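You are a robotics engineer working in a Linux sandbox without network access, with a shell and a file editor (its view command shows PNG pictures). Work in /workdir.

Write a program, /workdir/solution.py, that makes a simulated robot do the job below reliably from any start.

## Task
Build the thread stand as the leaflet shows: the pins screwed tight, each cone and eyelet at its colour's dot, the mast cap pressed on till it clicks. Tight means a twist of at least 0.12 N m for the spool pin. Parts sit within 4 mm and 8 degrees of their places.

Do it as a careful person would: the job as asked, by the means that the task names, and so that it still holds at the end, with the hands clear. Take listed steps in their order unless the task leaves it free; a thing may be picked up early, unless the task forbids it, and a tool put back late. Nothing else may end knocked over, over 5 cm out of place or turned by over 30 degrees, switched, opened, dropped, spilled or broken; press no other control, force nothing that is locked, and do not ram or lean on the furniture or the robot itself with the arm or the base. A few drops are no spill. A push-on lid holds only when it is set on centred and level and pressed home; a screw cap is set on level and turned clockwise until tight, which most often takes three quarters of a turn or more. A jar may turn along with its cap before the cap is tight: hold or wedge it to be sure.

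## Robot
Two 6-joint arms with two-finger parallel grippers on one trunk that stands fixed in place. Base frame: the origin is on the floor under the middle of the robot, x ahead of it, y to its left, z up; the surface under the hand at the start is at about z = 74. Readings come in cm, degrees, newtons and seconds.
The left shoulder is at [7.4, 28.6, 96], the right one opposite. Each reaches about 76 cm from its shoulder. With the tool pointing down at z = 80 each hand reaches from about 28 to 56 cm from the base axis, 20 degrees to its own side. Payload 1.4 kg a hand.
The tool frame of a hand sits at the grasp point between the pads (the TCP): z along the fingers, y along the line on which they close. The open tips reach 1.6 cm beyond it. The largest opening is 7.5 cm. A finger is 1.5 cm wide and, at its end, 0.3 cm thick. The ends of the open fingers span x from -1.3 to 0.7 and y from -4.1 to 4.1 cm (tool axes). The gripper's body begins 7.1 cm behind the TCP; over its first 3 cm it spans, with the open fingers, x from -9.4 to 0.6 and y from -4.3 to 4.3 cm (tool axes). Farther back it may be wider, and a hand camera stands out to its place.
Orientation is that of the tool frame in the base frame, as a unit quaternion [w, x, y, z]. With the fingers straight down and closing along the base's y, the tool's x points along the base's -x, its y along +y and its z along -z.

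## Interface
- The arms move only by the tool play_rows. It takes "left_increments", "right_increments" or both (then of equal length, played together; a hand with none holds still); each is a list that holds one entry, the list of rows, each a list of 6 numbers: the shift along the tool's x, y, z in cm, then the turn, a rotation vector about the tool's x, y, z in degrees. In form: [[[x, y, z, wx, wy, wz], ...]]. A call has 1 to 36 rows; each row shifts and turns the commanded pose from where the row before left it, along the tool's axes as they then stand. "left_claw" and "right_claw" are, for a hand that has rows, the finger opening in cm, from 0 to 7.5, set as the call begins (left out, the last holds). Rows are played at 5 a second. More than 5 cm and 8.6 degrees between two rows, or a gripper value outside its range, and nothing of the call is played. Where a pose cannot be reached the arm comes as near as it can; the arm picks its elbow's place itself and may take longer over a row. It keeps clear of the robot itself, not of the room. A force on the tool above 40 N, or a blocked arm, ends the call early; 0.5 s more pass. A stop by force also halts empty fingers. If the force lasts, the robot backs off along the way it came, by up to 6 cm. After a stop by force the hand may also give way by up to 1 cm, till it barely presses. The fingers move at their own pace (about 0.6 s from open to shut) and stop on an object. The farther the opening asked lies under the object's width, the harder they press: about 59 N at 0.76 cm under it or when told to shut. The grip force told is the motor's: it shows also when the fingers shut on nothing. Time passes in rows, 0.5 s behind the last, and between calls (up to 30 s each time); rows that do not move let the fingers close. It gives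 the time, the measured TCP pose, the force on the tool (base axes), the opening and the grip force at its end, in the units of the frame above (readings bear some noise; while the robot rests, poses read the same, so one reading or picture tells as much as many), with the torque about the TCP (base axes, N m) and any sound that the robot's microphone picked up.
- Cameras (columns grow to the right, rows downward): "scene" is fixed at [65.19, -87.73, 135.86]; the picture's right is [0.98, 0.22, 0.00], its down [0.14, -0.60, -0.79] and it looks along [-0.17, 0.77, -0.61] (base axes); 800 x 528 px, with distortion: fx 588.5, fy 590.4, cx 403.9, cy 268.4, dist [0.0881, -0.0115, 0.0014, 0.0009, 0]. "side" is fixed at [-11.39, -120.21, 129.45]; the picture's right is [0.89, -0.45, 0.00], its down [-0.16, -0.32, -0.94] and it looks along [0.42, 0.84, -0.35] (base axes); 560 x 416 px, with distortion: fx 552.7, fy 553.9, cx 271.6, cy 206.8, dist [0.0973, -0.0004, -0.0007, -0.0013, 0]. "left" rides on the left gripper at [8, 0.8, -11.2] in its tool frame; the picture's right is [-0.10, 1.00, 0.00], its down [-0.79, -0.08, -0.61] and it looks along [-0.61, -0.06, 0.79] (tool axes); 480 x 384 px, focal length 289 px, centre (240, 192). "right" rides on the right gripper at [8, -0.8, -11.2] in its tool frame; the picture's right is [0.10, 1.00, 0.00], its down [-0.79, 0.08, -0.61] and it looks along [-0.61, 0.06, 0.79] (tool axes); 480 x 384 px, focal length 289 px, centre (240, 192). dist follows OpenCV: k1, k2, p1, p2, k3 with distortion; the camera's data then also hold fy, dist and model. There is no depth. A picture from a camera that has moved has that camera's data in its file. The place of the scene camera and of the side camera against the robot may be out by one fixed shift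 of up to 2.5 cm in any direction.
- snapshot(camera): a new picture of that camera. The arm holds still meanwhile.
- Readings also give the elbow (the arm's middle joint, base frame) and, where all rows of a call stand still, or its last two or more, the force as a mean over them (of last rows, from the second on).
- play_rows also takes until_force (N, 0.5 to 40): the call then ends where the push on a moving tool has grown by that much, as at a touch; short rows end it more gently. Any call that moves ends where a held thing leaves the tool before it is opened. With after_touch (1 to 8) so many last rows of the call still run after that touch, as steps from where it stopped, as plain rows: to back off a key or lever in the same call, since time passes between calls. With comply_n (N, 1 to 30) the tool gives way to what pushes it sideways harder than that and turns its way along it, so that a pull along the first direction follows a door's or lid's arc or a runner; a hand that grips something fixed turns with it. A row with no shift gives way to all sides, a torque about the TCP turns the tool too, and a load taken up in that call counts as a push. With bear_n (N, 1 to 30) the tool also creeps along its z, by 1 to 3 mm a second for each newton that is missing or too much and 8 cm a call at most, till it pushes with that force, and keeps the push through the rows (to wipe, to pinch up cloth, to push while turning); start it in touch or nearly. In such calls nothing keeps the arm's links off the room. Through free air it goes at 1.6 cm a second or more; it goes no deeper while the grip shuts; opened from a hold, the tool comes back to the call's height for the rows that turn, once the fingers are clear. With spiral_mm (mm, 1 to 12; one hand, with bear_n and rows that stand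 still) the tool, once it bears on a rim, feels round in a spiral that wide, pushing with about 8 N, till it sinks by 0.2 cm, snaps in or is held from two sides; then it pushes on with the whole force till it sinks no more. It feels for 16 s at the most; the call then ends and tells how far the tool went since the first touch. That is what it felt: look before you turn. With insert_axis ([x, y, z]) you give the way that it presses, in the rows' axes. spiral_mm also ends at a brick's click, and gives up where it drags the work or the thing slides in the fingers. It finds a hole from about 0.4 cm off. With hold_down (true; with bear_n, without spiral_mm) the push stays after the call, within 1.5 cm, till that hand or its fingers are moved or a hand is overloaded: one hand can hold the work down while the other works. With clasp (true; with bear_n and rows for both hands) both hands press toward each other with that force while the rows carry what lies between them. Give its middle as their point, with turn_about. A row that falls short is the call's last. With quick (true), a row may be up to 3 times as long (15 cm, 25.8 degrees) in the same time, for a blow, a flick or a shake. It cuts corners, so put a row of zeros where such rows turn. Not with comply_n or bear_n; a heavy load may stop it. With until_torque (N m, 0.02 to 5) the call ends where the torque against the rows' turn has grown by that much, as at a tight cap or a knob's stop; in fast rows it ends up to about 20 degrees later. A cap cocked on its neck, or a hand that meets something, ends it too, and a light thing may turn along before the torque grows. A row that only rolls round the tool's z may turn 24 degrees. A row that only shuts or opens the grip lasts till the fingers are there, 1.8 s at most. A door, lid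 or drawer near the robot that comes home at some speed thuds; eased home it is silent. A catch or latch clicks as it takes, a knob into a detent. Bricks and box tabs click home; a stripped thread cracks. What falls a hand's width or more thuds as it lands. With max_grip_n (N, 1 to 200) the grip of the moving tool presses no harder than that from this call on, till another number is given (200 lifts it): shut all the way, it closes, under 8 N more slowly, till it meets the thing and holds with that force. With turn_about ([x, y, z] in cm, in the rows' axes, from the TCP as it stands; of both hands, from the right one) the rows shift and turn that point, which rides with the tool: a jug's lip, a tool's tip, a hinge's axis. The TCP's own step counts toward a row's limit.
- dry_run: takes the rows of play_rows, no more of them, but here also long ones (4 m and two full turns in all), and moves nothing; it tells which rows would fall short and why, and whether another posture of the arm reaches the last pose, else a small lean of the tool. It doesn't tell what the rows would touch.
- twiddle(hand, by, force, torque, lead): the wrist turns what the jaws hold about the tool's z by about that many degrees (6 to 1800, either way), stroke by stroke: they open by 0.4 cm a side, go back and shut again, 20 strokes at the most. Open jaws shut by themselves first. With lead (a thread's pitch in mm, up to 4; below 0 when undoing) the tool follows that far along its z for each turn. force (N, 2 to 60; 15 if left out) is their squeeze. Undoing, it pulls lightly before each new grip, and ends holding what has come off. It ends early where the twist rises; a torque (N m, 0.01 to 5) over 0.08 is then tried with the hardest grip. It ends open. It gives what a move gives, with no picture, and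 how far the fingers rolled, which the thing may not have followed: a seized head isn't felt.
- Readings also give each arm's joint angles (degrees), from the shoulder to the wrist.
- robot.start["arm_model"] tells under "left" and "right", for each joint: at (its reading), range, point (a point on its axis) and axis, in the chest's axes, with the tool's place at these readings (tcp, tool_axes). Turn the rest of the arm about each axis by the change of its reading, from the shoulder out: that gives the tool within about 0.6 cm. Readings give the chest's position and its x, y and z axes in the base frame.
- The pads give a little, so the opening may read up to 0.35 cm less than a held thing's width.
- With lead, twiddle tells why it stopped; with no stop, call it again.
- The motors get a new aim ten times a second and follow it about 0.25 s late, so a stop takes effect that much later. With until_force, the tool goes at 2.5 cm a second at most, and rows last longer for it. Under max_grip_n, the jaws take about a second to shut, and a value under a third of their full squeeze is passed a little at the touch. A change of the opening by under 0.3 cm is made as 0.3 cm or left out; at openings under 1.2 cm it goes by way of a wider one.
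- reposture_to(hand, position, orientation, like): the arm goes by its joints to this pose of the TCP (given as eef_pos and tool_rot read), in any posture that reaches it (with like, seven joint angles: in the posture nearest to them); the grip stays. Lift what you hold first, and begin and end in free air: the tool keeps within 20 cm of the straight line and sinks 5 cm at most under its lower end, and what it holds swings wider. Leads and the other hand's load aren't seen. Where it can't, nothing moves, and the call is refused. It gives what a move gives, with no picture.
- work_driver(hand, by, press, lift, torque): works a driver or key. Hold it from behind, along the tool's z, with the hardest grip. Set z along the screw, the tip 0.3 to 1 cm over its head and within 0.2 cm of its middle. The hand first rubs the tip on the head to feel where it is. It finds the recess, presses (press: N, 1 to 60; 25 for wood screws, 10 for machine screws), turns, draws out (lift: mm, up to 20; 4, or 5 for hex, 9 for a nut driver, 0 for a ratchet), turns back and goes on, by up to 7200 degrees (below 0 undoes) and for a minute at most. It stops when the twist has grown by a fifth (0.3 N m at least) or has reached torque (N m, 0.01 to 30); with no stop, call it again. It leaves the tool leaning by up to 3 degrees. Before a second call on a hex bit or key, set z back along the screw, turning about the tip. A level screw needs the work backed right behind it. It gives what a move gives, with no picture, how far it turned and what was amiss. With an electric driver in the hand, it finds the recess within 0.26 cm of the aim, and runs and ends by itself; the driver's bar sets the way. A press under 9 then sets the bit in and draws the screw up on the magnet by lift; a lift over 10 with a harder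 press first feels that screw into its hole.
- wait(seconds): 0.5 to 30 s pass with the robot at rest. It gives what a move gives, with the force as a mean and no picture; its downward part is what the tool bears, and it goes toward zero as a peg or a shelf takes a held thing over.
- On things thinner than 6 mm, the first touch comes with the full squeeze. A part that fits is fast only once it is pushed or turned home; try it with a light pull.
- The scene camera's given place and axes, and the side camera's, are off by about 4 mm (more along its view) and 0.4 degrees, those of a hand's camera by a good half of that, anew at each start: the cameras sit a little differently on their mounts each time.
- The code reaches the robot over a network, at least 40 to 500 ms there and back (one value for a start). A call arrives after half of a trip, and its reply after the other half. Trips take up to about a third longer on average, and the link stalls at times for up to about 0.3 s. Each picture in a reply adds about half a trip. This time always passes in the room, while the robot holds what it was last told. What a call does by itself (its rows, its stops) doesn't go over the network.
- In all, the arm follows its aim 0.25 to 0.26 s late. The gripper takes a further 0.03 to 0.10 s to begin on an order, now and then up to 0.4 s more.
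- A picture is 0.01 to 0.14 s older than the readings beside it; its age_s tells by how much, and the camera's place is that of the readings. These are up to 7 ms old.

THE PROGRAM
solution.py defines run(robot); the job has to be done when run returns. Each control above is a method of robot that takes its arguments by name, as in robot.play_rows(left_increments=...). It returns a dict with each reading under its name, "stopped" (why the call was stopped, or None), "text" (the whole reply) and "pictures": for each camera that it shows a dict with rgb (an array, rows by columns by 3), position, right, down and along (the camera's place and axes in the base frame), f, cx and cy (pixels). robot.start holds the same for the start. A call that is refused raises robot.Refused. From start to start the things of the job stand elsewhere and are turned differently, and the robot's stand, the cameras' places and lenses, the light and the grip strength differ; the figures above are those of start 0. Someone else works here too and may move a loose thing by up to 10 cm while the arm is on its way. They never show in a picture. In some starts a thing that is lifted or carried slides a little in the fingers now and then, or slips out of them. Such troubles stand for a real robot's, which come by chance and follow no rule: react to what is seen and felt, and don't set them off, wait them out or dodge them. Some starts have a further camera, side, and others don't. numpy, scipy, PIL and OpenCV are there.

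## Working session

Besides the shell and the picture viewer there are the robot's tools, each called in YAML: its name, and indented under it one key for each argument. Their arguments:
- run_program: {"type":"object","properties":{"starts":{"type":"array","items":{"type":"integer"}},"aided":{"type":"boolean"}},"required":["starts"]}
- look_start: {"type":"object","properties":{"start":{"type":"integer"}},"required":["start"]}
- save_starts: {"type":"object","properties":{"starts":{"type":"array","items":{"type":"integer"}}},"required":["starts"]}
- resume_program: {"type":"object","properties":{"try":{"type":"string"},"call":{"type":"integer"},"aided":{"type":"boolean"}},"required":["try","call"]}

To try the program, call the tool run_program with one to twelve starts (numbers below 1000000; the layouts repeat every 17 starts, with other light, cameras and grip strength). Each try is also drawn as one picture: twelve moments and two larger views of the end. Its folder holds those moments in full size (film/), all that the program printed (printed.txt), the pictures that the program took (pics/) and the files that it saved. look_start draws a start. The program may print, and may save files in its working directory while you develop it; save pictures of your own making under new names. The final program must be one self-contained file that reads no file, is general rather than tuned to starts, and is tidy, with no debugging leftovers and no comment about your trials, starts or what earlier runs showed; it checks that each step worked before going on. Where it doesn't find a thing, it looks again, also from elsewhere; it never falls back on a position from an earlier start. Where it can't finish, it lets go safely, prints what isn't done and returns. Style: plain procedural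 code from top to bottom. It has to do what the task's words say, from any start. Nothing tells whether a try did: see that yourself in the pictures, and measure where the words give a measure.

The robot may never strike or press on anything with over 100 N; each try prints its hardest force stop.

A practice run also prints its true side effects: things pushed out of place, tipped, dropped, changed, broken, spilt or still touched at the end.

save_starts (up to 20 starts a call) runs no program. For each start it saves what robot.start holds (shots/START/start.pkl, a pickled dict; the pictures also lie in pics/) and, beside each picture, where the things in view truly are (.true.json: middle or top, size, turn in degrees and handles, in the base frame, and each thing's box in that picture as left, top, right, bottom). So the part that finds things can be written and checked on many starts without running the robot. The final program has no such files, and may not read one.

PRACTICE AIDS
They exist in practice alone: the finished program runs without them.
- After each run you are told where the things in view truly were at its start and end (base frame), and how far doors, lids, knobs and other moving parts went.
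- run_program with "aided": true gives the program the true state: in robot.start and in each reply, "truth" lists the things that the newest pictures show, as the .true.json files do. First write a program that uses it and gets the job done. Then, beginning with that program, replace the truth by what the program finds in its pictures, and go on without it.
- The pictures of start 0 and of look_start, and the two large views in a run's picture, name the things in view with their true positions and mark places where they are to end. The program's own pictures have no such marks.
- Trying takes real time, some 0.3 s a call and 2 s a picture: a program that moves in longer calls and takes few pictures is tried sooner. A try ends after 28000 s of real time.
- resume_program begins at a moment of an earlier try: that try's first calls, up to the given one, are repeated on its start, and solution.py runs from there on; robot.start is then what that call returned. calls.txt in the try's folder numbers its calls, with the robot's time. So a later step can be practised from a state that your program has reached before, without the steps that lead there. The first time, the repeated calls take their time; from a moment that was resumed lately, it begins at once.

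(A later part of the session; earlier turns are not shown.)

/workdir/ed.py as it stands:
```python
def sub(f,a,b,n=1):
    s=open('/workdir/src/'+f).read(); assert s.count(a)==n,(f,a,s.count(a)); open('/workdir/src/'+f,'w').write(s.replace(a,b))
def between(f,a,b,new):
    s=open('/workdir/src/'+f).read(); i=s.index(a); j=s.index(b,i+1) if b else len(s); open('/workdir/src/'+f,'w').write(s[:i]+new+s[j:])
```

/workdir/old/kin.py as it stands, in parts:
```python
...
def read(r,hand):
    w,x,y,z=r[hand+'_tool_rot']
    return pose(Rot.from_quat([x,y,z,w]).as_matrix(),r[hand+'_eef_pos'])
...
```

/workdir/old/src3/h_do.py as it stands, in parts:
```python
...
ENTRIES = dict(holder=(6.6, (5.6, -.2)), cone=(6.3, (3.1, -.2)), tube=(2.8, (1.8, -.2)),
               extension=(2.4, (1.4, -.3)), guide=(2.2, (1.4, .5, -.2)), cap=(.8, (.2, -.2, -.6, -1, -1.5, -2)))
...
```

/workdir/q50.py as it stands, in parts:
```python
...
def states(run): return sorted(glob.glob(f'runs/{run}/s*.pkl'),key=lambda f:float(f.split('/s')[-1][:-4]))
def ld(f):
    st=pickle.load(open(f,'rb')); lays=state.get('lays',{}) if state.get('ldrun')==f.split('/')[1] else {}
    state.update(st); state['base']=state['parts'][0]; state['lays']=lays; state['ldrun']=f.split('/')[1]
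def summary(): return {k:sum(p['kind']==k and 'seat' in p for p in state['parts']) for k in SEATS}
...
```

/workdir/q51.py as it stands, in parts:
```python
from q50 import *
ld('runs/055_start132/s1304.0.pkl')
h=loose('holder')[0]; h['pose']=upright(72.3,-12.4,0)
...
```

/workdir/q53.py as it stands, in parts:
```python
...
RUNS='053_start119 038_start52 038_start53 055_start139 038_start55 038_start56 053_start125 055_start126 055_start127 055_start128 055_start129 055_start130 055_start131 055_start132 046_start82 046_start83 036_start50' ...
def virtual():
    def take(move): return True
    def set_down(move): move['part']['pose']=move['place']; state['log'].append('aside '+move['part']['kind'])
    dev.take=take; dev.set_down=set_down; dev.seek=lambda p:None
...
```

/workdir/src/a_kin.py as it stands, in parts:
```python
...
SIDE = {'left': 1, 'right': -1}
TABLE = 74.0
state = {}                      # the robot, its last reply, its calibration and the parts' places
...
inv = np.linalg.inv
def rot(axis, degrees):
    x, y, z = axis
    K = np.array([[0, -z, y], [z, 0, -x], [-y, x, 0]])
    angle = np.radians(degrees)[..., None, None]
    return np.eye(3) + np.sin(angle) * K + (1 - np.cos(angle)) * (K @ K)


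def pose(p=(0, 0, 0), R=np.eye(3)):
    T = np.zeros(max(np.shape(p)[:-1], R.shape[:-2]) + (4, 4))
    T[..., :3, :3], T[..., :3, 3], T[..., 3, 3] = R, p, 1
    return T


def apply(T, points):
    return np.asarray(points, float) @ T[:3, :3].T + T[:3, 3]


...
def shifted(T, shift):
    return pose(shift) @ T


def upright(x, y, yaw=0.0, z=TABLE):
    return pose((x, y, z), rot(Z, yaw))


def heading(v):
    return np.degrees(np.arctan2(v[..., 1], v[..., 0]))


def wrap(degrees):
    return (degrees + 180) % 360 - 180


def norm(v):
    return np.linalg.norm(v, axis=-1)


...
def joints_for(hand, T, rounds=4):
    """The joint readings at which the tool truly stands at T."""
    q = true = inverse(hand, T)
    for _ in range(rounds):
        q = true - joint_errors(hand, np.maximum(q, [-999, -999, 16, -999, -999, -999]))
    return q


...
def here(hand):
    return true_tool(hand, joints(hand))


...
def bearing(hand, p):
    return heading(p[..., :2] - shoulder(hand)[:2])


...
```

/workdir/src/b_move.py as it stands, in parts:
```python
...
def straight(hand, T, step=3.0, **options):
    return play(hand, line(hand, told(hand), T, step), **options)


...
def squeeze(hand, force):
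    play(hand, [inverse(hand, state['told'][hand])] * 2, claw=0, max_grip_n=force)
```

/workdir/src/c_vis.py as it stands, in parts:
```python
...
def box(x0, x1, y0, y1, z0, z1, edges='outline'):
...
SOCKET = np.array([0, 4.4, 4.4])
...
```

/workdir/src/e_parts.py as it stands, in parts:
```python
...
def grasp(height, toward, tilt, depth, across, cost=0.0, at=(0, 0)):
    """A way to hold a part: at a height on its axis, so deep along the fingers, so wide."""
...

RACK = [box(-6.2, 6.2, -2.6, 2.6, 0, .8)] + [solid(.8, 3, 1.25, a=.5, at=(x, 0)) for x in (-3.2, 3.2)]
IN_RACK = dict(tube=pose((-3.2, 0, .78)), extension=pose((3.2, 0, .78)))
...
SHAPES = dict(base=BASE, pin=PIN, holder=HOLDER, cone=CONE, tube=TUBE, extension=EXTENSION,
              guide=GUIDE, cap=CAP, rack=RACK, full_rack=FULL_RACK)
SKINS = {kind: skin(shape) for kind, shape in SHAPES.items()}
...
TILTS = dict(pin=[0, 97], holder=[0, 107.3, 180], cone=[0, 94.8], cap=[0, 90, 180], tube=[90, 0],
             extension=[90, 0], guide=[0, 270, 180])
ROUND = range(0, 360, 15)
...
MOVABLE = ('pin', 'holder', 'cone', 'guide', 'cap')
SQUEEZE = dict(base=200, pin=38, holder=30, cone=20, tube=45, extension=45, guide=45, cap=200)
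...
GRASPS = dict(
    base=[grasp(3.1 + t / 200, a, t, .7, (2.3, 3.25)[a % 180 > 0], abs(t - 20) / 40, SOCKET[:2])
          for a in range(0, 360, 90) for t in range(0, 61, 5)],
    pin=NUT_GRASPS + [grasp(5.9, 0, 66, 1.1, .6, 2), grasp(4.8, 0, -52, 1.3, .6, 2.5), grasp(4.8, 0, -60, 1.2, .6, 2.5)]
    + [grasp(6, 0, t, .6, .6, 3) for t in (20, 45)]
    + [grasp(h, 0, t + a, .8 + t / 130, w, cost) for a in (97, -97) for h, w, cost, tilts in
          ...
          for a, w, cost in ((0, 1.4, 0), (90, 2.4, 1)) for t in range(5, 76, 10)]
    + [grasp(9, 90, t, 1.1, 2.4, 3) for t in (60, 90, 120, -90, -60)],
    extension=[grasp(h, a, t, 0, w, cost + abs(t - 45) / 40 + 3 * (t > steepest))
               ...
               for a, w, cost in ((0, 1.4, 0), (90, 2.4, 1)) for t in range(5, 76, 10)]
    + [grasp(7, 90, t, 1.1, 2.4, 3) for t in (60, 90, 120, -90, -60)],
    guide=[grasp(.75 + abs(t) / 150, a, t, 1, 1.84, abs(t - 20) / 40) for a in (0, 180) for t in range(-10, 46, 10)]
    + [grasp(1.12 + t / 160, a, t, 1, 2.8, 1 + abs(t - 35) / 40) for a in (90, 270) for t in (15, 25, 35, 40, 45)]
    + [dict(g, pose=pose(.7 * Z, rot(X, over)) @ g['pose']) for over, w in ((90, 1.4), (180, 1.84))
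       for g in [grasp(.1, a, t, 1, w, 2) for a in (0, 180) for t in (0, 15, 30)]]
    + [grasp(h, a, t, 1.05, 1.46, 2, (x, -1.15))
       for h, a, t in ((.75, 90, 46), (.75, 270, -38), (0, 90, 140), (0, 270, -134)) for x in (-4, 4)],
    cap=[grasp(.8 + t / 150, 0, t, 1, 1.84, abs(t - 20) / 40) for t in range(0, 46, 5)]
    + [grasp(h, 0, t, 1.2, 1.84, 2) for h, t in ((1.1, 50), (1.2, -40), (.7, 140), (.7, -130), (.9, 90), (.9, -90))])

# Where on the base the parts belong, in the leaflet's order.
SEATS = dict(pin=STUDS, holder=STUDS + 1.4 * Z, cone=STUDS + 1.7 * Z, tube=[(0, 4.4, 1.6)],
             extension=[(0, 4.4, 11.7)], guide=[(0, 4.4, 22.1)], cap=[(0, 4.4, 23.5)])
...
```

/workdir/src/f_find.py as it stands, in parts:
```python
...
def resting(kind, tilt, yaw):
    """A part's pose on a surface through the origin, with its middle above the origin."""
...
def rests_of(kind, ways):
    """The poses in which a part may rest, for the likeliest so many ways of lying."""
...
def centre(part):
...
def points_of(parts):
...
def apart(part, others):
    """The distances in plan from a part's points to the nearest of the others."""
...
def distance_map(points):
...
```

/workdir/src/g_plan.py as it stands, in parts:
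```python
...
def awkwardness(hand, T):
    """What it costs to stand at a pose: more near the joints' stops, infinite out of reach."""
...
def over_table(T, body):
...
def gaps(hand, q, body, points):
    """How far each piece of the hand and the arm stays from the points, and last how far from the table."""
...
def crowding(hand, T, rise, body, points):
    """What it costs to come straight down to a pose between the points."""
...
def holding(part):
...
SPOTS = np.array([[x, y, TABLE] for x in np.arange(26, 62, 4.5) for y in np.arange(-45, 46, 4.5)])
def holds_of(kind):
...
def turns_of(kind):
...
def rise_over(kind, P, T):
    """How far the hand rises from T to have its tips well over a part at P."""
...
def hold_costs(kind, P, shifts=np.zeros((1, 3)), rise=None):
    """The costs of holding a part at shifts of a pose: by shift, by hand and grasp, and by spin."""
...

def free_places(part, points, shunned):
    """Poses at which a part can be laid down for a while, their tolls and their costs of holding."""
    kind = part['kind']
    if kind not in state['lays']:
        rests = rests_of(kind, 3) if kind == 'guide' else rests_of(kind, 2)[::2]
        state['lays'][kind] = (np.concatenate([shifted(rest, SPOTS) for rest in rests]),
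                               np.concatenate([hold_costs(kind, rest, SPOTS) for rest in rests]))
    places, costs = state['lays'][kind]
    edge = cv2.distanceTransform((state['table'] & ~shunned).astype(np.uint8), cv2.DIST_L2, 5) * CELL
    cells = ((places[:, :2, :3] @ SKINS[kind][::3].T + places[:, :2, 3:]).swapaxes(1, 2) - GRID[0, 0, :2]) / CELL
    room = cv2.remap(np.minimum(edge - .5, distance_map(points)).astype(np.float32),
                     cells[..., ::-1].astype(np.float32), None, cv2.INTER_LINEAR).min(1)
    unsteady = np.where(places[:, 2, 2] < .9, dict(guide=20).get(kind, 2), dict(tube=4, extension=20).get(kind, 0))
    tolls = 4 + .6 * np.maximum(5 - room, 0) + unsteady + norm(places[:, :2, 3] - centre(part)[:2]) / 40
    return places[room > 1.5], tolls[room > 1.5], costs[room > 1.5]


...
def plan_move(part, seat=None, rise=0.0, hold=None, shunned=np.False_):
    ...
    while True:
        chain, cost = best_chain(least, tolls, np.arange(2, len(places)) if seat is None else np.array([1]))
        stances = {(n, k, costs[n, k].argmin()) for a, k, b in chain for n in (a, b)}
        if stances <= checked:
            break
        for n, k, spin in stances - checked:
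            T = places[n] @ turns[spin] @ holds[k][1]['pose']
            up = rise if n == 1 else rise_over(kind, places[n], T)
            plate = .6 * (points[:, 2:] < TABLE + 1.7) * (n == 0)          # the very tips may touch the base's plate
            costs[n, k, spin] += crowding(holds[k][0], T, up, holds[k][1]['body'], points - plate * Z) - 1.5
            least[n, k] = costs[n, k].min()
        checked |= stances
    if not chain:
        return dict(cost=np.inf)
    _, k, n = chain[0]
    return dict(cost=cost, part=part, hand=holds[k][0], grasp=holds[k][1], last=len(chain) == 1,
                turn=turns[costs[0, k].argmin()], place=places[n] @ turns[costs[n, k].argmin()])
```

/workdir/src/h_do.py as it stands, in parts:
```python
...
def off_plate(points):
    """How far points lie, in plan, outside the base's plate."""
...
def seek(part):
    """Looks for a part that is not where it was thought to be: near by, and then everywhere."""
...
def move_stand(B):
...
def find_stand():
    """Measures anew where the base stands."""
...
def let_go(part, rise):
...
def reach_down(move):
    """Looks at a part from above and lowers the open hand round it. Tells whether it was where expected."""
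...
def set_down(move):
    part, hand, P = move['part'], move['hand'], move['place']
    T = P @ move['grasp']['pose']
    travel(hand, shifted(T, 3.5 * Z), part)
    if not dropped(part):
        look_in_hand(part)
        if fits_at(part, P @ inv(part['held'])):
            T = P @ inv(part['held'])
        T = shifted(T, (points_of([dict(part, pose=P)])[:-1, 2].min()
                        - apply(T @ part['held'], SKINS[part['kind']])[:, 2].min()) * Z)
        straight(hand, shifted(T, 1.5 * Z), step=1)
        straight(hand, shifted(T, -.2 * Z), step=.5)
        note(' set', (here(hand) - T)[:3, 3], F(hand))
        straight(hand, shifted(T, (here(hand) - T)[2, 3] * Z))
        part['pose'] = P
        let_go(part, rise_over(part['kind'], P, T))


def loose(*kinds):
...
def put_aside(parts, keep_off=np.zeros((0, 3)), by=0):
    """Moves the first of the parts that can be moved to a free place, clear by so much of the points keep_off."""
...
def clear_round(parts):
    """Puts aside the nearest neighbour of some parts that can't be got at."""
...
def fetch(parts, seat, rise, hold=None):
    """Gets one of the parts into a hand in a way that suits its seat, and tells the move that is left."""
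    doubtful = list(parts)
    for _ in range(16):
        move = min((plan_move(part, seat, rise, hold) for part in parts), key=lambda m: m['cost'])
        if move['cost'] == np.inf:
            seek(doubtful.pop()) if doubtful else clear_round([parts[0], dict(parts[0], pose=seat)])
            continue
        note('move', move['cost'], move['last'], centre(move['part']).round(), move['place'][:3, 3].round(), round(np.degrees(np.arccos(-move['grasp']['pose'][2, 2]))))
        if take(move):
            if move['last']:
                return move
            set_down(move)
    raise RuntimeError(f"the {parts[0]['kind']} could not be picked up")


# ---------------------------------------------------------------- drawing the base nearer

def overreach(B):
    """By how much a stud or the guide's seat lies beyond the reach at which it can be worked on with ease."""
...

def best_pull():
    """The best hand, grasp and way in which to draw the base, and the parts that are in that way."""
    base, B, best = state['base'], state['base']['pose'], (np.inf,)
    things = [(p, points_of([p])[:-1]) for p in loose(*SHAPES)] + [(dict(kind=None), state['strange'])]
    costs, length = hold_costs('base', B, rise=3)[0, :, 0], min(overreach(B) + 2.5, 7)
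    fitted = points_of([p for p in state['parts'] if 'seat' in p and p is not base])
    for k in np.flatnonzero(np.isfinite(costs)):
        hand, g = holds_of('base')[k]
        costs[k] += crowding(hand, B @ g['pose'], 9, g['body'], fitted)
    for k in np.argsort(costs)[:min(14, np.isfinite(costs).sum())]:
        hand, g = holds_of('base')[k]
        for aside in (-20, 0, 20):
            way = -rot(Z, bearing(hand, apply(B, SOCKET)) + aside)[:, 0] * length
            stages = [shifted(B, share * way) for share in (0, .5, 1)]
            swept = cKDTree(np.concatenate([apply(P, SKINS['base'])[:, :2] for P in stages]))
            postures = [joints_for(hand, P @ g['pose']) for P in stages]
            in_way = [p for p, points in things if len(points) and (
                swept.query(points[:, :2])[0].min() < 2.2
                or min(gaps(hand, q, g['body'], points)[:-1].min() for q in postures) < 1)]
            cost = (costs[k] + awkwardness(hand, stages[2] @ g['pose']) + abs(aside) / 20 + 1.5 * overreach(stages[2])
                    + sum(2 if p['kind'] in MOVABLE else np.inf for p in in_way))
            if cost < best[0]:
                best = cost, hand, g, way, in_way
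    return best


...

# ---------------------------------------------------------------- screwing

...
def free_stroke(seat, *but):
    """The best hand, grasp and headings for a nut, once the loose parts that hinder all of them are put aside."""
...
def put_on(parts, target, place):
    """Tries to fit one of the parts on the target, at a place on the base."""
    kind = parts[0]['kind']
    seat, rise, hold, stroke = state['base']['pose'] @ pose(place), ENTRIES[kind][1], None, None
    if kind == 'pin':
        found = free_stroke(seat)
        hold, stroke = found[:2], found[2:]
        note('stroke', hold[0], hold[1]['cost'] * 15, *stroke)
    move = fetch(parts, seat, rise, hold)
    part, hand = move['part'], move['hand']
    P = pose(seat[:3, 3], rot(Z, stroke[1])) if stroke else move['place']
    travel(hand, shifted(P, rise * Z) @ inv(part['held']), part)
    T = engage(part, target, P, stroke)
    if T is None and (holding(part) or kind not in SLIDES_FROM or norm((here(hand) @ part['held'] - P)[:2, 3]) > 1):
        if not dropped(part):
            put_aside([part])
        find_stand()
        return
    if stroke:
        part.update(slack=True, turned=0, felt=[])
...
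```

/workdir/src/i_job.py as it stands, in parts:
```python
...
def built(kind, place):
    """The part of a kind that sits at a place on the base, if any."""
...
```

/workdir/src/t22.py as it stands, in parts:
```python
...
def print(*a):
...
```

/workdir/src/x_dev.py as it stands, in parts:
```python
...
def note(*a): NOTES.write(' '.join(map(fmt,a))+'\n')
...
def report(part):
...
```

```bash
cd /workdir && cat > e1.py <<'E'
from ed import *
sub('h_do.py',"# ---------------------------------------------------------------- drawing the base nearer","# ---------------------------------------------------------------- shifting the base")
between('h_do.py','def best_pull','# ---------------------------------------------------------------- screwing','''def best_pull(ways, beside):
    """The best hand, grasp and one of its ways in which to draw the base, and the parts that are in that way."""
    base, B, best = state['base'], state['base']['pose'], (np.inf,)
    things = [(p, points_of([p])[:-1]) for p in loose(*SHAPES) if p is not beside]
    things.append((dict(kind=None), state['strange']))
    costs = hold_costs('base', B, rise=3)[0, :, 0]
    close_by = points_of([p for p in state['parts'] if 'seat' in p and p is not base or p is beside])
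    for k in np.flatnonzero(np.isfinite(costs)):
        hand, g = holds_of('base')[k]
        costs[k] += crowding(hand, B @ g['pose'], 9, g['body'], close_by)
    for k in np.argsort(costs)[:min(14, np.isfinite(costs).sum())]:
        hand, g = holds_of('base')[k]
        for way in ways[hand]:
            aside = wrap(heading(-way) - bearing(hand, apply(B, SOCKET)))
            stages = [shifted(B, share * way) for share in (0, .5, 1)]
            swept = cKDTree(np.concatenate([apply(P, SKINS['base'])[:, :2] for P in stages]))
            postures = [joints_for(hand, P @ g['pose']) for P in stages]
            in_way = [p for p, points in things if len(points) and (
                swept.query(points[:, :2])[0].min() < 2.2
                or min(gaps(hand, q, g['body'], points)[:-1].min() for q in postures) < 1)]
            cost = (costs[k] + awkwardness(hand, stages[2] @ g['pose']) + abs(aside) / 20 + 1.5 * overreach(stages[2])
                    + sum(2 if p['kind'] in MOVABLE else np.inf for p in in_way))
            if cost < best[0]:
                best = cost, hand, g, way, in_way
    return best


def pull_base(ways, beside=None):
    """Clears the best of the ways, or draws the base along it, eased off the table by its socket.

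    Tells whether any of the ways will do.
    """
    base = state['base']
    cost, *pull = best_pull(ways, beside)
    if cost == np.inf:
        return False
    hand, g, way, in_way = pull
    note('pull', cost, hand, g['across'], way, [p['kind'] for p in in_way], overreach(base['pose']))
    if in_way:
        length = (max(overreach(base['pose']), 0) + 9) / norm(way)
        put_aside(in_way, np.concatenate([points_of([base]) + share * way for share in np.linspace(0, length, 4)]), 1)
    elif reach_down(dict(part=base, hand=hand, grasp=g, turn=np.eye(4))):
        T = here(hand)
        squeeze(hand, SQUEEZE['base'])
        if holding(base) and straight(hand, shifted(T, 2.4 * Z), step=.6):
            note(' lifted', (here(hand) - T)[:3, 3], F(hand))
            straight(hand, shifted(T, way + 2.4 * Z), step=.5)
        note(' pulled', (here(hand) - T)[:3, 3], F(hand))
        if holding(base):
            straight(hand, shifted(T, (here(hand) - T)[:3, 3] * [1, 1, 0]), step=.5)
            base['pose'] = shifted(base['pose'], (here(hand) - T)[:3, 3] * [1, 1, 0])
        let_go(base, 5)
        find_stand()
        report(base)
    return True


def draw_base(allowance):
    """Draws the base toward an arm till all of it is within reach."""
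    for _ in range(40):
        socket, excess = apply(state['base']['pose'], SOCKET), overreach(state['base']['pose'])
        ways = {hand: [-rot(Z, bearing(hand, socket) + aside)[:, 0] * min(excess + 2.5, 7) for aside in (-20, 0, 20)]
                for hand in SIDE}
        if excess <= allowance or not pull_base(ways):
            return


def draw_base_from(part):
    """Works at drawing the base aside, if it is what keeps the hands from a part. Tells whether it did."""
    B, points = state['base']['pose'], points_of([part])[:-1]
    fitted = points_of([p for p in state['parts'] if 'seat' in p])[:-1]
    if built('tube', SOCKET) or off_plate(centre(part)) < 0 or can_take(part, np.r_[fitted, state['strange']]):
        return False
    ways = [way for way in 7 * rot(Z, np.arange(0, 360, 20))[:, :, 0]
            if off_plate(np.r_[points - way / 3, points - way]).min() >= min(off_plate(points).min(), 2)
            and state['table'][distance_map(fitted + way) < 1].mean() > .97 and overreach(shifted(B, way)) < .5
            and can_take(part, np.r_[fitted + .85 * way, fitted + way, state['strange']])]
    return pull_base(dict.fromkeys(SIDE, ways), part)


''')
sub('h_do.py','''    """Gets one of the parts into a hand in a way that suits its seat, and tells the move that is left."""''','''    """Gets one of the parts into a hand in a way that suits its seat, and tells the move that is left.

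    Gives None if the base has to make room first.
    """''')
sub('h_do.py','''            seek(doubtful.pop()) if doubtful else clear_round([parts[0], dict(parts[0], pose=seat)])
''','''            if doubtful:
                seek(doubtful.pop())
            elif any(draw_base_from(part) for part in parts):
                return None
            else:
                clear_round([parts[0], dict(parts[0], pose=seat)])
''')
sub('h_do.py','''    move = fetch(parts, seat, rise, hold)
''','''    move = fetch(parts, seat, rise, hold)
    if not move:
        return
''')
sub('g_plan.py','''def free_places(part''','''def sunk_plate(points):
    """The points with the lowest ones set lower still: the very tips may touch the base's plate to get a part."""
    return points - .6 * (points[:, 2:] < TABLE + 1.7) * Z


def can_take(part, points):
    """Whether a hand can get at a part between the points."""
    kind, P = part['kind'], part['pose']
    for k, spin in np.argwhere(np.isfinite(hold_costs(kind, P)[0])):
        hand, g = holds_of(kind)[k]
        T = P @ turns_of(kind)[spin] @ g['pose']
        if crowding(hand, T, rise_over(kind, P, T), g['body'], sunk_plate(points)) < np.inf:
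            return True
    return False


def free_places(part''')
between('g_plan.py',"            plate = .6 *","            least[n, k] =","""            near = points if n else sunk_plate(points)
            costs[n, k, spin] += crowding(holds[k][0], T, up, holds[k][1]['body'], near) - 1.5
""")
E
python3 e1.py; cat > q58.py <<'E'
# parts near the stand: does the whole fallback logic get them?
from q53 import *
rng=np.random.default_rng(int(sys.argv[1])); virtual()
def pull_base(ways,beside=None):
    cost,*pull=best_pull(ways,beside)
    if cost==np.inf: state['log'].append('nopull%d'%len(ways['left'])); return False
    hand,g,way,in_way=pull; base=state['base']
    if in_way: put_aside(in_way,np.concatenate([points_of([base])+s*way for s in np.linspace(0,9/7,4)]),1)
    else: state['log'].append('pull %d'%wrap(heading(-way)-bearing(hand,apply(base['pose'],SOCKET)))); move_stand(shifted(base['pose'],way*.95))
    return True
dev.pull_base=pull_base
def solve(part):
    state['log']=[]; kind=part['kind']; place=[p for p in SEATS[kind] if not built(kind,p)][0]
    try:
        for _ in range(8):
            seat=state['base']['pose']@pose(place)
            if fetch([part],seat,ENTRIES[kind][1],free_stroke(seat)[:2] if kind=='pin' else None): return 'ok'
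    except RuntimeError as e: pass
    return 'FAIL'
if sys.argv[1]=='0':
    ld('runs/055_start132/s1304.0.pkl'); h=loose('holder')[0]; h['pose']=upright(72.3,-12.4,0); print('case166',solve(h),state['log'])
for run in RUNS[int(sys.argv[1])::2]:
    for f in states(run):
        ld(f); s=summary(); kind={(3,0,0):'pin',(4,3,0):'holder',(4,4,3):'cone'}.get((s['pin'],s['holder'],s['cone']))
        n=0
        while kind and n<14:
            ld(f); part=loose(kind)[0]; B=state['base']['pose'].copy()
            tilt=TILTS[kind][1 if kind=='pin' else rng.integers(2)]
            part['pose']=shifted(resting(kind,tilt,rng.uniform(0,360)),B[:3,3]+[*rng.uniform(-25,25,2),0])
            d=off_plate(points_of([part])[:-1]).min(); c=centre(part)
            if not 0<d<10 or apart(part,[p for p in loose(*SHAPES) if p is not part]).min()<.3 or not can_take(part,np.r_[state['strange'],[[0,0,0]]]): continue
            n+=1; t=time.time(); r=solve(part)
            print(r,kind,tilt,f[5:],apply(inv(B),c)[:2].round(),'d=%.1f'%d,state['log'][:6],'%.0fs'%(time.time()-t),flush=True)
E
export OMP_NUM_THREADS=1 OPENBLAS_NUM_THREADS=1; (timeout 450 python3 q58.py 0 > v/m0.txt 2>&1 & timeout 450 python3 q58.py 1 > v/m1.txt 2>&1; wait); cat v/m0.txt v/m1.txt | awk '{print $1,$2}' | sort | uniq -c; grep -h "pull\|FAIL" v/m0.txt v/m1.txt | sed "s/aside /a-/g;s/'//g" | cut -c1-150 | sort | head -50
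```

```text
      7 FAIL cone
     46 FAIL holder
      1 case166 ok
     91 ok cone
     71 ok holder
    126 ok pin
FAIL cone 94.8 038_start53/s1671.2.pkl [ 4. 10.] d=1.0 [nopull8] 4s
FAIL cone 94.8 038_start53/s1671.2.pkl [-1. 13.] d=1.7 [nopull0] 3s
FAIL cone 94.8 038_start56/s1577.7.pkl [10. 17.] d=6.0 [nopull10] 4s
FAIL cone 94.8 038_start56/s1577.7.pkl [14. 15.] d=3.5 [nopull8] 4s
FAIL cone 94.8 053_start125/s2085.5.pkl [ 5. 18.] d=6.3 [nopull10, a-guide, nopull10] 9s
FAIL cone 94.8 055_start139/s1975.4.pkl [ 8. 17.] d=5.0 [nopull9] 4s
FAIL cone 94.8 055_start139/s1975.4.pkl [-0. 10.] d=0.9 [nopull9] 3s
FAIL holder 107.3 038_start52/s1459.2.pkl [ 2. 13.] d=3.9 [a-guide] 1s
FAIL holder 107.3 038_start52/s1459.2.pkl [-20.  -2.] d=0.4 [a-cone] 5s
FAIL holder 107.3 038_start52/s1459.2.pkl [-21.  -8.] d=3.6 [a-cone] 0s
FAIL holder 107.3 038_start52/s1459.2.pkl [-3. 10.] d=1.7 [a-guide] 1s
FAIL holder 107.3 038_start52/s1459.2.pkl [-8. 14.] d=4.9 [a-guide, a-cap] 3s
FAIL holder 107.3 038_start52/s1459.2.pkl [20.  9.] d=3.2 [a-guide] 1s
FAIL holder 107.3 038_start52/s1459.2.pkl [23.  6.] d=3.3 [a-guide] 1s
FAIL holder 107.3 038_start52/s1459.2.pkl [27.  9.] d=9.4 [a-guide] 1s
FAIL holder 107.3 038_start53/s1426.2.pkl [  8. -14.] d=5.6 [a-guide, a-cone] 12s
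FAIL holder 107.3 038_start53/s1426.2.pkl [  8. -17.] d=7.8 [a-guide, a-cone, a-cap] 1s
FAIL holder 107.3 038_start53/s1426.2.pkl [  9. -15.] d=5.2 [a-guide, a-cone] 1s
FAIL holder 107.3 038_start53/s1426.2.pkl [-13. -11.] d=2.2 [a-guide, a-cap, a-cone] 1s
FAIL holder 107.3 038_start53/s1426.2.pkl [-19.  -0.] d=0.7 [a-cone, a-cap, pull -2, a-cone, a-cap, a-guide] 15s
FAIL holder 107.3 038_start53/s1426.2.pkl [-23.   1.] d=3.6 [a-cone] 0s
FAIL holder 107.3 038_start55/s1429.3.pkl [ -2. -10.] d=1.2 [a-guide, a-cone, a-cone] 1s
FAIL holder 107.3 038_start55/s1429.3.pkl [-15.  -9.] d=0.0 [a-cone, a-cone, a-guide] 18s
FAIL holder 107.3 038_start55/s1429.3.pkl [-17. -16.] d=7.5 [a-cone, a-cone, a-guide] 1s
FAIL holder 107.3 038_start55/s1429.3.pkl [-19. -16.] d=8.5 [a-cone, a-cone, a-guide] 1s
FAIL holder 107.3 038_start55/s1429.3.pkl [-23.  13.] d=7.3 [a-cone, a-cone, a-guide] 1s
FAIL holder 107.3 038_start55/s1429.3.pkl [-8. 11.] d=2.0 [a-cone, a-cone, a-guide] 1s
FAIL holder 107.3 038_start55/s1429.3.pkl [15. 14.] d=5.3 [pull -12, a-guide, a-cone] 7s
FAIL holder 107.3 038_start56/s1423.9.pkl [ -9. -12.] d=3.2 [a-cone, a-cone, a-cap] 1s
FAIL holder 107.3 038_start56/s1423.9.pkl [ 13. -10.] d=0.8 [a-cap, a-cone, a-cone] 7s
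FAIL holder 107.3 038_start56/s1423.9.pkl [ 15. -11.] d=2.6 [a-cone, a-cone] 3s
FAIL holder 107.3 038_start56/s1423.9.pkl [ 15. -18.] d=9.0 [a-cap, a-cone, a-cone] 1s
FAIL holder 107.3 038_start56/s1423.9.pkl [-13. -16.] d=6.6 [a-cone, a-cone, a-cap] 1s
FAIL holder 107.3 038_start56/s1423.9.pkl [-20. -15.] d=7.2 [a-cone, a-cone, a-cap] 1s
FAIL holder 107.3 038_start56/s1423.9.pkl [-23.  -6.] d=3.5 [a-cone, a-cap] 1s
FAIL holder 107.3 038_start56/s1423.9.pkl [-6. 15.] d=6.5 [a-cone, a-cone, a-cap] 1s
FAIL holder 107.3 053_start119/s1475.7.pkl [15. 15.] d=6.6 [a-guide] 11s
FAIL holder 107.3 053_start119/s1475.7.pkl [17.  9.] d=1.3 [] 0s
FAIL holder 107.3 053_start119/s1475.7.pkl [22. -3.] d=2.1 [] 0s
FAIL holder 107.3 053_start119/s1475.7.pkl [24. -3.] d=5.4 [] 0s
FAIL holder 107.3 053_start125/s1778.8.pkl [ -4. -11.] d=1.1 [a-cone, a-cone] 1s
FAIL holder 107.3 053_start125/s1778.8.pkl [-11. -12.] d=3.3 [a-cone, a-guide, a-cone] 12s
FAIL holder 107.3 053_start125/s1873.6.pkl [-10. -15.] d=6.0 [a-cone, a-cone, a-guide] 1s
FAIL holder 107.3 053_start125/s1873.6.pkl [-13.  10.] d=1.7 [nopull0, a-cone, nopull0, a-guide, nopull0, a-cone] 10s
FAIL holder 107.3 053_start125/s1873.6.pkl [-16. -12.] d=3.5 [a-guide] 1s
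FAIL holder 107.3 053_start125/s1873.6.pkl [12. -9.] d=0.3 [a-cone, a-cone] 1s
FAIL holder 107.3 055_start126/s1549.2.pkl [-22. -15.] d=9.3 [a-cone, a-cap] 2s
FAIL holder 107.3 055_start127/s1525.8.pkl [-20.  -6.] d=1.1 [a-cone, a-cone, a-cone] 1s
FAIL holder 107.3 055_start127/s1525.8.pkl [24.  1.] d=4.9 [] 2s
FAIL holder 107.3 055_start139/s1741.9.pkl [ 14. -10.] d=1.5 [a-cap, a-guide] 1s
```

```bash
cd /workdir && cat > q59.py <<'E'
from q53 import *
ld('runs/055_start132/s1304.0.pkl'); kind=sys.argv[1]; n=len(GRASPS[kind])
for tilt in TILTS[kind]:
    R=[r for r in rests_of(kind,3) if abs(r[2,2]-np.cos(np.radians(tilt)))<.01][::2]
    C=np.concatenate([hold_costs(kind,r,SPOTS) for r in R]).min(2)
    for k,g in enumerate(GRASPS[kind]):
        T=shifted(R[0],TABLE*Z)@turns_of(kind)@g['pose']; T=T[abs(T[:,2,1])<.1]; 
        if not len(T): continue
        T=T[T[:,2,2].argmin()]
        if T[2,2]<0: print(tilt,k,'t',round(np.degrees(np.arctan2(-g['pose'][2,0],-g['pose'][2,2]))),'cost',g['cost'],'tooltilt',round(np.degrees(np.arctan2(-T[2,0],-T[2,2]))),'over',over_table(T,g['body']).round(2),'n',np.isfinite(C[:,[k,k+n]].min(1)).mean().round(2))
E
python3 q59.py holder; grep -n "makeshift" old/src*/g_plan.py | grep "=" | cut -c1-150; grep -n -A3 "holder=\[grasp" old/src9/e_parts.py old/src11/e_parts.py | cut -c1-170; grep -A14 "^DROPPED holder" runs/036_start43/notes.txt runs/056*/notes.txt | grep -E "spot|move" | cut -c1-170 | head -20
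```

```text
0 0 t -5 cost 0.75 tooltilt -5 over 2.48 n 0.96
0 1 t 5 cost 0.5 tooltilt 5 over 2.42 n 0.92
0 2 t 15 cost 0.25 tooltilt 15 over 2.28 n 0.96
0 3 t 25 cost 0.0 tooltilt 25 over 2.14 n 0.99
0 4 t 35 cost 0.25 tooltilt 35 over 2.02 n 1.0
0 5 t 45 cost 0.5 tooltilt 45 over 1.91 n 1.0
0 6 t 55 cost 0.75 tooltilt 55 over 0.28 n 0.0
0 7 t 60 cost 3 tooltilt 60 over 0.36 n 1.0
0 8 t 60 cost 12 tooltilt 60 over 0.71 n 1.0
0 9 t 75 cost 2 tooltilt 75 over -4.65 n 0.0
0 16 t -75 cost 2 tooltilt -75 over -4.37 n 0.0
0 17 t -60 cost 2 tooltilt -60 over -1.88 n 0.0
107.3 3 t 25 cost 0.0 tooltilt -82 over -6.2 n 0.0
107.3 4 t 35 cost 0.25 tooltilt -72 over -4.75 n 0.0
107.3 5 t 45 cost 0.5 tooltilt -62 over -3.09 n 0.0
107.3 6 t 55 cost 0.75 tooltilt -52 over -1.27 n 0.0
107.3 7 t 60 cost 3 tooltilt -47 over -0.36 n 0.0
107.3 8 t 60 cost 12 tooltilt -47 over 0.12 n 0.0
107.3 9 t 75 cost 2 tooltilt -32 over 1.74 n 0.44
107.3 10 t 107 cost 2 tooltilt 0 over 1.84 n 0.58
107.3 11 t 135 cost 2 tooltilt 28 over 1.45 n 0.58
107.3 12 t 165 cost 2 tooltilt 58 over -1.1 n 0.0
107.3 13 t -180 cost 2 tooltilt -73 over -4.87 n 0.0
107.3 14 t -165 cost 2 tooltilt -58 over -2.33 n 0.0
107.3 15 t -107 cost 2 tooltilt 0 over 1.84 n 0.6
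107.3 16 t -75 cost 2 tooltilt 32 over 1.39 n 0.54
107.3 17 t -60 cost 2 tooltilt 47 over 1.24 n 0.5
180 10 t 107 cost 2 tooltilt -73 over -5.27 n 0.0
180 11 t 135 cost 2 tooltilt -45 over -0.29 n 0.0
180 12 t 165 cost 2 tooltilt -15 over 1.44 n 0.99
180 13 t -180 cost 2 tooltilt 0 over 1.49 n 0.96
180 14 t -165 cost 2 tooltilt 15 over 1.27 n 0.96
180 15 t -107 cost 2 tooltilt 73 over -5.38 n 0.0
old/src12/g_plan.py:210:        makeshift = kind in ('holder', 'cap') and g['cost'] >= 2
old/src12/g_plan.py:211:        if seat is None or makeshift or hold and not (hand == hold[0] and g is hold[1]):
old/src9/e_parts.py:86:    holder=[grasp(2.6, 0, t, .4, 3.5, abs(t - 25) / 40) for t in range(-5, 56, 10)]
old/src9/e_parts.py-87-    + [grasp(3.5, 0, 60, depth, 3.4, cost) for depth, cost in ((1, 3), (1.7, 12))]
old/src9/e_parts.py-88-    + [grasp(2.8, 0, t, .4, 3.5, 2) for t in (75, 107, 135, 165, 180, 195, -107, -75, -60)],
old/src9/e_parts.py-89-    cone=[grasp(8, 0, t, -.4, 4.4, abs(t - 45) / 40) for t in range(5, 76, 10)]
--
old/src11/e_parts.py:86:    holder=[grasp(2.6, 0, t, .4, 3.5, abs(t - 25) / 40) for t in range(-5, 56, 10)]
old/src11/e_parts.py-87-    + [grasp(3.5, 0, 60, depth, 3.4, cost) for depth, cost in ((1, 3), (1.7, 12))]
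old/src11/e_parts.py-88-    + [grasp(2.8, 0, t, .4, 3.5, 2) for t in (75, 107, 135, 165, 180, 195, -107, -75, -60)],
old/src11/e_parts.py-89-    cone=[grasp(8, 0, t, -.4, 4.4, abs(t - 45) / 40) for t in range(5, 76, 10)]
runs/036_start43/notes.txt-spot holder [([73.1, 17.9, 76.2], 1.0, 0.53), ([73.4, 16.6, 76.1], -0.3, 0.27), ([73.9, 19.2, 76.1], -0.3, 0.27)]
runs/036_start43/notes.txt-move 10.54 True [73. 18. 76.] [ 52. -23.  77.] 60
runs/036_start43/notes.txt-move 0.43 True [ 43. -52.  79.] [52. -7. 77.] 45
runs/056_start133/notes.txt-spot holder [([50.6, 0.3, 77.8], 1.0, 0.46), ([56.7, 0.1, 85.8], 0.9, 0.37), ([50.6, 0.0, 77.7], -0.3, 0.23)]
runs/056_start133/notes.txt-move 0.98 True [51.  0. 78.] [ 54. -24.  77.] 25
runs/056_start133/notes.txt-move 1.79 True [31. 28. 76.] [ 54. -16.  77.] 45
runs/056_start133/notes.txt-spot holder [([44.0, 16.8, 76.2], 1.0, 0.54), ([45.1, 15.2, 76.1], -0.3, 0.28), ([44.2, 16.6, 76.1], -0.3, 0.26)]
runs/056_start133/notes.txt-move 1.41 True [44. 17. 76.] [ 54. -16.  77.] 35
runs/056_start133/notes.txt-spot holder [([64.7, 18.9, 76.2], 1.0, 0.54), ([65.3, 20.2, 76.1], -0.3, 0.24), ([64.0, 20.3, 76.1], -0.3, 0.24)]
runs/056_start133/notes.txt-move 1.59 True [65. 19. 76.] [55.  0. 77.] 35
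runs/056_start134/notes.txt-spot holder [([45.3, 43.4, 76.2], 1.0, 0.54), ([46.9, 42.5, 76.1], -0.3, 0.27), ([44.0, 42.6, 76.2], -1.0, 0.26)]
runs/056_start134/notes.txt-move 0.47 True [45. 43. 76.] [47. 11. 77.] 25
runs/056_start134/notes.txt-move 0.57 True [55. 33. 76.] [47.  3. 77.] 25
runs/056_start134/notes.txt-spot holder [([60.0, -3.4, 76.2], 1.0, 0.46), ([60.1, -5.0, 76.1], -0.3, 0.25), ([60.0, -2.1, 76.1], -0.3, 0.23)]
runs/056_start134/notes.txt-move 2.79 True [60. -3. 76.] [ 49. -13.  77.] 35
runs/056_start140/notes.txt-spot holder [([40.9, 35.0, 76.2], 1.0, 0.53), ([39.4, 34.5, 76.2], -1.0, 0.3), ([42.5, 33.6, 76.1], -0.3, 0.25)]
runs/056_start140/notes.txt-move 0.50 True [41. 35. 76.] [46. 12. 77.] 25
runs/056_start140/notes.txt-move 0.62 True [54. 37. 76.] [47.  4. 77.] 25
runs/056_start140/notes.txt-spot holder [([58.0, 49.2, 76.2], 1.0, 0.52), ([59.4, 48.3, 76.1], -0.3, 0.26), ([58.1, 49.5, 76.1], -0.3, 0.23)]
runs/056_start140/notes.txt-move 1.43 True [58. 49. 76.] [48. -4. 77.] 35
```

```bash
cd /workdir && cat > e1.py <<'E'
from ed import *
sub('g_plan.py',"""rests_of(kind, 2)[::2]
""","""rests_of(kind, 2)[::2]
        if kind == 'holder':                                     # set on its rim, it rocks upright by itself
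            rests += [resting(kind, 30, yaw) for yaw in ROUND[::2]]
""")
sub('h_do.py',"""        part['pose'] = P
        let_go(part, rise_over""","""        part['pose'] = upright(*P[:2, 3], heading(P[:, 0])) if P[2, 2] > .5 else P
        let_go(part, rise_over""")
E
python3 e1.py; sed -n '/^def upright/,/^def /p' src/a_kin.py; cat > q60.py <<'E'
# any kind, any rest, anywhere on the table where a slip may put it
from q53 import *
import collections
rng=np.random.default_rng(int(sys.argv[1])); virtual()
exec(open('q58.py').read().split('def pull_base')[1].join(['def pull_base','']).split("if sys.argv[1]")[0])
KINDS=sys.argv[3].split(',')
for run in RUNS[int(sys.argv[1])::2]:
    done=set()
    for f in states(run):
        ld(f); s=summary(); kind={(3,0,0,0):'pin',(4,3,0,0):'holder',(4,4,2,0):'cone',(4,4,4,0):'tube',(4,4,4,1):'extension',(4,4,4,2):'guide',(4,4,4,3):'cap'}.get((s['pin'],s['holder'],s['cone'],s['tube']+s['extension']+s['guide']+s['cap']))
        if kind not in KINDS or kind in done: continue
        done.add(kind)
        for tilt in TILTS[kind][:1 if kind in('tube','extension') else 3]:
          n=0
          while n<int(sys.argv[2]) and tilt:
            ld(f); part=loose(kind)[0]; B=state['base']['pose'].copy(); a=rng.uniform(0,.9)
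            c=(1-a)*centre(part)+a*B[:3,3]+rng.normal(0,6,3); c[2]=TABLE
            part.update(pose=shifted(resting(kind,tilt,rng.uniform(0,360)),c),racked=False)
            if apart(part,[p for p in state['parts'] if p is not part]).min()<.5 or off_plate(c)<0 or state['table'][distance_map(points_of([part]))<.6].mean()<.9: continue
            n+=1; t=time.time(); d=off_plate(points_of([part])[:-1]).min(); yaw=heading(part['pose'][:,2]); r=solve(part)
            print(r,kind,tilt,f[5:],c[:2].round(),'yaw=%d'%yaw,apply(inv(B),c)[:2].round(),'d=%.1f'%d,state['log'][:6],'%.0fs'%(time.time()-t),flush=True)
E
export OMP_NUM_THREADS=1 OPENBLAS_NUM_THREADS=1; K=pin,holder,cone,tube,extension,guide,cap; (timeout 550 python3 q60.py 0 4 $K > v/m0.txt 2>&1 & timeout 550 python3 q60.py 1 4 $K > v/m1.txt 2>&1; wait); cat v/m0.txt v/m1.txt | awk '{print $2,$3,$1}' | sort | uniq -c; grep -h "FAIL" v/m0.txt v/m1.txt | sed "s/aside /a-/g;s/'//g" | cut -c1-150 | sort | head -40
```

```text
def upright(x, y, yaw=0.0, z=TABLE):
    return pose((x, y, z), rot(Z, yaw))


def heading(v):
     32 cap 180 ok
      4 cap 90 FAIL
     28 cap 90 ok
      1 cone 94.8 FAIL
     39 cone 94.8 ok
      8 extension 90 FAIL
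     32 extension 90 ok
      3 guide 180 FAIL
     29 guide 180 ok
      1 guide 270 FAIL
     31 guide 270 ok
     19 holder 107.3 FAIL
     25 holder 107.3 ok
     41 holder 180 FAIL
      1 pin 97 FAIL
     47 pin 97 ok
      1 tube 90 FAIL
     39 tube 90 ok
FAIL cap 90 053_start125/s2355.4.pkl [ 57. -33.] yaw=-175 [25.  5.] d=7.8 [] 0s
FAIL cap 90 053_start125/s2355.4.pkl [ 58. -27.] yaw=-60 [18.  7.] d=1.7 [] 0s
FAIL cap 90 053_start125/s2355.4.pkl [ 60. -30.] yaw=26 [22.  8.] d=5.5 [] 0s
FAIL cap 90 055_start127/s1913.8.pkl [ 61. -26.] yaw=141 [-6. -9.] d=2.0 [] 0s
FAIL cone 94.8 038_start56/s1544.4.pkl [ 78. -24.] yaw=99 [21. 24.] d=15.5 [nopull0] 5s
FAIL extension 90 038_start55/s1700.8.pkl [ 31. -42.] yaw=-50 [ 41. -27.] d=31.1 [] 0s
FAIL extension 90 038_start55/s1700.8.pkl [ 45. -10.] yaw=85 [11. -9.] d=0.8 [a-cap, a-guide] 8s
FAIL extension 90 053_start125/s2196.9.pkl [ 44. -15.] yaw=-89 [ 7. -9.] d=1.1 [] 1s
FAIL extension 90 053_start125/s2196.9.pkl [ 63. -23.] yaw=77 [14. 11.] d=4.0 [a-cap] 2s
FAIL extension 90 053_start125/s2196.9.pkl [ 63. -29.] yaw=-72 [20. 11.] d=2.5 [a-cap] 1s
FAIL extension 90 055_start126/s1863.8.pkl [ 51. -27.] yaw=-176 [19.  5.] d=1.4 [a-cap] 6s
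FAIL extension 90 055_start129/s1548.0.pkl [ 42. -22.] yaw=-78 [13. -9.] d=0.8 [a-cap] 1s
FAIL extension 90 055_start139/s2126.0.pkl [ 64. -27.] yaw=70 [17.  8.] d=1.4 [] 0s
FAIL guide 180 038_start56/s1748.1.pkl [65. 32.] yaw=-175 [-36.  16.] d=13.6 [] 0s
FAIL guide 180 055_start139/s2168.1.pkl [ 64. -12.] yaw=-170 [ 2. 11.] d=3.8 [] 0s
FAIL guide 180 055_start139/s2168.1.pkl [ 67. -13.] yaw=-154 [ 4. 13.] d=3.9 [] 0s
FAIL guide 270 038_start56/s1748.1.pkl [62.  4.] yaw=-159 [-8. 11.] d=3.0 [] 0s
FAIL holder 107.3 038_start52/s1459.2.pkl [65.  7.] yaw=-103 [ 19. -13.] d=5.0 [nopull0] 3s
FAIL holder 107.3 038_start52/s1459.2.pkl [65. 16.] yaw=79 [ 28. -14.] d=11.5 [nopull0] 4s
FAIL holder 107.3 038_start52/s1459.2.pkl [69.  7.] yaw=-149 [ 19. -16.] d=8.0 [nopull0] 4s
FAIL holder 107.3 038_start55/s1429.3.pkl [63. 21.] yaw=32 [-17.  13.] d=4.2 [nopull0, a-cone, nopull0, a-cone, nopull0, a-guide] 26s
FAIL holder 107.3 038_start55/s1429.3.pkl [72. 24.] yaw=-103 [-18.  22.] d=13.7 [nopull0, a-cone, nopull0, a-cone, nopull0, a-guide] 16s
FAIL holder 107.3 038_start56/s1423.9.pkl [61.  2.] yaw=-154 [-6. 10.] d=1.0 [nopull0, a-cone, nopull0, a-cone, nopull0, a-cap] 10s
FAIL holder 107.3 038_start56/s1423.9.pkl [63.  4.] yaw=25 [-8. 12.] d=2.6 [nopull0, a-cone, nopull0, a-cone, nopull0, a-cap] 10s
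FAIL holder 107.3 038_start56/s1423.9.pkl [63.  8.] yaw=78 [-12.  12.] d=2.9 [nopull0, a-cone, nopull0, a-cone, nopull0, a-cap] 19s
FAIL holder 107.3 038_start56/s1423.9.pkl [66.  9.] yaw=-60 [-13.  15.] d=5.5 [nopull0, a-cone, nopull0, a-cone, nopull0, a-cap] 13s
FAIL holder 107.3 053_start125/s1778.8.pkl [70.  8.] yaw=47 [-17.  16.] d=7.0 [nopull0, a-cone, nopull0, a-cone, nopull0, a-guide] 18s
FAIL holder 107.3 053_start125/s1778.8.pkl [80. 23.] yaw=118 [-33.  25.] d=22.9 [nopull0, a-cone, nopull0, a-cone, nopull0] 12s
FAIL holder 107.3 055_start126/s1549.2.pkl [60. -8.] yaw=95 [-1. 12.] d=3.5 [nopull0, a-cone, nopull0, a-cap, nopull0] 14s
FAIL holder 107.3 055_start128/s1461.6.pkl [63. -6.] yaw=86 [-5. 10.] d=0.9 [nopull0, a-cone, nopull0, a-guide, nopull0] 9s
FAIL holder 107.3 055_start128/s1461.6.pkl [66. 25.] yaw=-20 [-36.  13.] d=18.6 [nopull0, a-cone, nopull0, a-guide, nopull0] 15s
FAIL holder 107.3 055_start128/s1461.6.pkl [75. 14.] yaw=122 [-25.  22.] d=15.7 [nopull0, a-cone, nopull0, a-guide, nopull0] 30s
FAIL holder 107.3 055_start129/s1285.0.pkl [62. -6.] yaw=104 [-5.  9.] d=1.1 [nopull0, a-cone, nopull0] 12s
FAIL holder 107.3 055_start129/s1285.0.pkl [65. -2.] yaw=106 [-9. 12.] d=3.9 [nopull0, a-cone, nopull0] 6s
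FAIL holder 107.3 055_start129/s1285.0.pkl [65. -9.] yaw=60 [-2. 13.] d=3.5 [nopull0, a-cone, nopull0] 5s
FAIL holder 107.3 055_start139/s1741.9.pkl [70.  4.] yaw=-21 [-13.  19.] d=10.2 [nopull0] 4s
FAIL holder 180 038_start52/s1459.2.pkl [64.  7.] yaw=161 [ 19. -12.] d=4.1 [nopull0] 3s
FAIL holder 180 038_start52/s1459.2.pkl [68. -2.] yaw=-150 [  9. -13.] d=4.0 [nopull0] 3s
FAIL holder 180 038_start52/s1459.2.pkl [68. -3.] yaw=4 [  9. -13.] d=4.1 [nopull0] 3s
FAIL holder 180 038_start52/s1459.2.pkl [77.  9.] yaw=-131 [ 19. -25.] d=16.1 [nopull0] 3s
```

```bash
cd /workdir && cat > e1.py <<'E'
from ed import *
sub('e_parts.py','''RACK = [box(-6.2''','''def turned_over(g, height, angle):
    """A grasp that is turned about the part's x and set at a height on its axis."""
    return dict(g, pose=pose(height * Z, rot(X, angle)) @ g['pose'])


RACK = [box(-6.2''')
between('e_parts.py',"    + [dict(g, pose=pose(.7 * Z, rot(X, over))","    + [grasp(h, a, t, 1.05","""    + [turned_over(grasp(.1, a, t, 1, w, 2), .7, angle)
       for angle, w in ((90, 1.4), (180, 1.84)) for a in (0, 180) for t in (0, 15, 30)]
""")
sub('e_parts.py',"for t in (75, 107, 135, 165, 180, 195, -107, -75, -60)],","""for t in (75, 107, 128, 147, 180, 205, 228, -107, -80, -58)]
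    + [dict(turned_over(grasp(0, a, 0, .4, 4.4, 5), 2.2, 90), roll=.35) for a in (0, 180)],""")
sub('e_parts.py',"    + [grasp(7, 90, t, 1.1, 2.4, 3) for t in (60, 90, 120, -90, -60)],","    + [grasp(h, 90, t, 1.1, 2.4, 3 + abs(h - 7)) for h in (3.5, 7, 9.5) for t in (60, 90, 120, -120, -90, -60)],")
sub('e_parts.py',"    + [grasp(9, 90, t, 1.1, 2.4, 3) for t in (60, 90, 120, -90, -60)],","    + [grasp(h, 90, t, 1.1, 2.4, 3 + abs(h - 9)) for h in (3.5, 9) for t in (60, 90, 120, -120, -90, -60)],")
sub('e_parts.py',"(.9, 90), (.9, -90))])","""(.9, 90), (.9, -90))]
    + [turned_over(grasp(0, a, 0, 1.2, 1.8, 3), .9, 90) for a in (0, 180)])""")
E
python3 e1.py; export OMP_NUM_THREADS=1 OPENBLAS_NUM_THREADS=1; K=holder,tube,extension,cap; (timeout 500 python3 q60.py 0 4 $K > v/m0.txt 2>&1 & timeout 500 python3 q60.py 1 4 $K > v/m1.txt 2>&1; wait); cat v/m0.txt v/m1.txt | awk '{print $2,$3,$1}' | sort | uniq -c; grep -h "FAIL" v/m0.txt v/m1.txt | sed "s/aside /a-/g;s/'//g" | cut -c1-120 | sort | awk 'NR%2' | head -24
```

```text
      2 cap 180 FAIL
     46 cap 180 ok
      2 cap 90 FAIL
     46 cap 90 ok
     56 extension 90 ok
     10 holder 107.3 FAIL
     50 holder 107.3 ok
      6 holder 180 FAIL
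     54 holder 180 ok
      1 tube 90 FAIL
     56 tube 90 ok
FAIL cap 180 038_start56/s1816.7.pkl [ 62. -10.] yaw=-170 [ 6. 10.] d=3.5 [] 0s
FAIL cap 90 053_start125/s2355.4.pkl [ 61. -18.] yaw=-58 [10.  8.] d=0.9 [] 0s
FAIL holder 107.3 038_start52/s1459.2.pkl [66. -0.] yaw=4 [ 12. -12.] d=3.0 [nopull0] 3s
FAIL holder 107.3 038_start56/s1423.9.pkl [63. -1.] yaw=14 [-3. 11.] d=2.1 [nopull0, a-cone, nopull0, a-cone, nopull0, a
FAIL holder 107.3 055_start128/s1461.6.pkl [67.  4.] yaw=17 [-15.  14.] d=4.8 [nopull0, a-cone, nopull0, a-guide, nopull
FAIL holder 107.3 055_start129/s1285.0.pkl [71.  4.] yaw=118 [-16.  18.] d=9.7 [nopull0, a-cone, nopull0] 13s
FAIL holder 107.3 055_start130/s1529.2.pkl [75.  9.] yaw=-89 [-18.  23.] d=14.8 [nopull0, a-cone, nopull0, a-cone, nopul
FAIL holder 180 038_start52/s1459.2.pkl [77.  9.] yaw=-131 [ 19. -25.] d=16.1 [nopull0] 4s
FAIL holder 180 053_start125/s1778.8.pkl [76. 19.] yaw=142 [-28.  22.] d=17.3 [nopull0, a-cone, nopull0, a-cone, nopull0
FAIL holder 180 055_start129/s1285.0.pkl [71.  6.] yaw=-115 [-18.  17.] d=8.7 [nopull0, a-cone, nopull0] 8s
FAIL tube 90 055_start139/s2066.7.pkl [ 47. -21.] yaw=-80 [ 8. -8.] d=0.6 [nopull3, a-guide, nopull3, a-cap, nopull3] 22
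```

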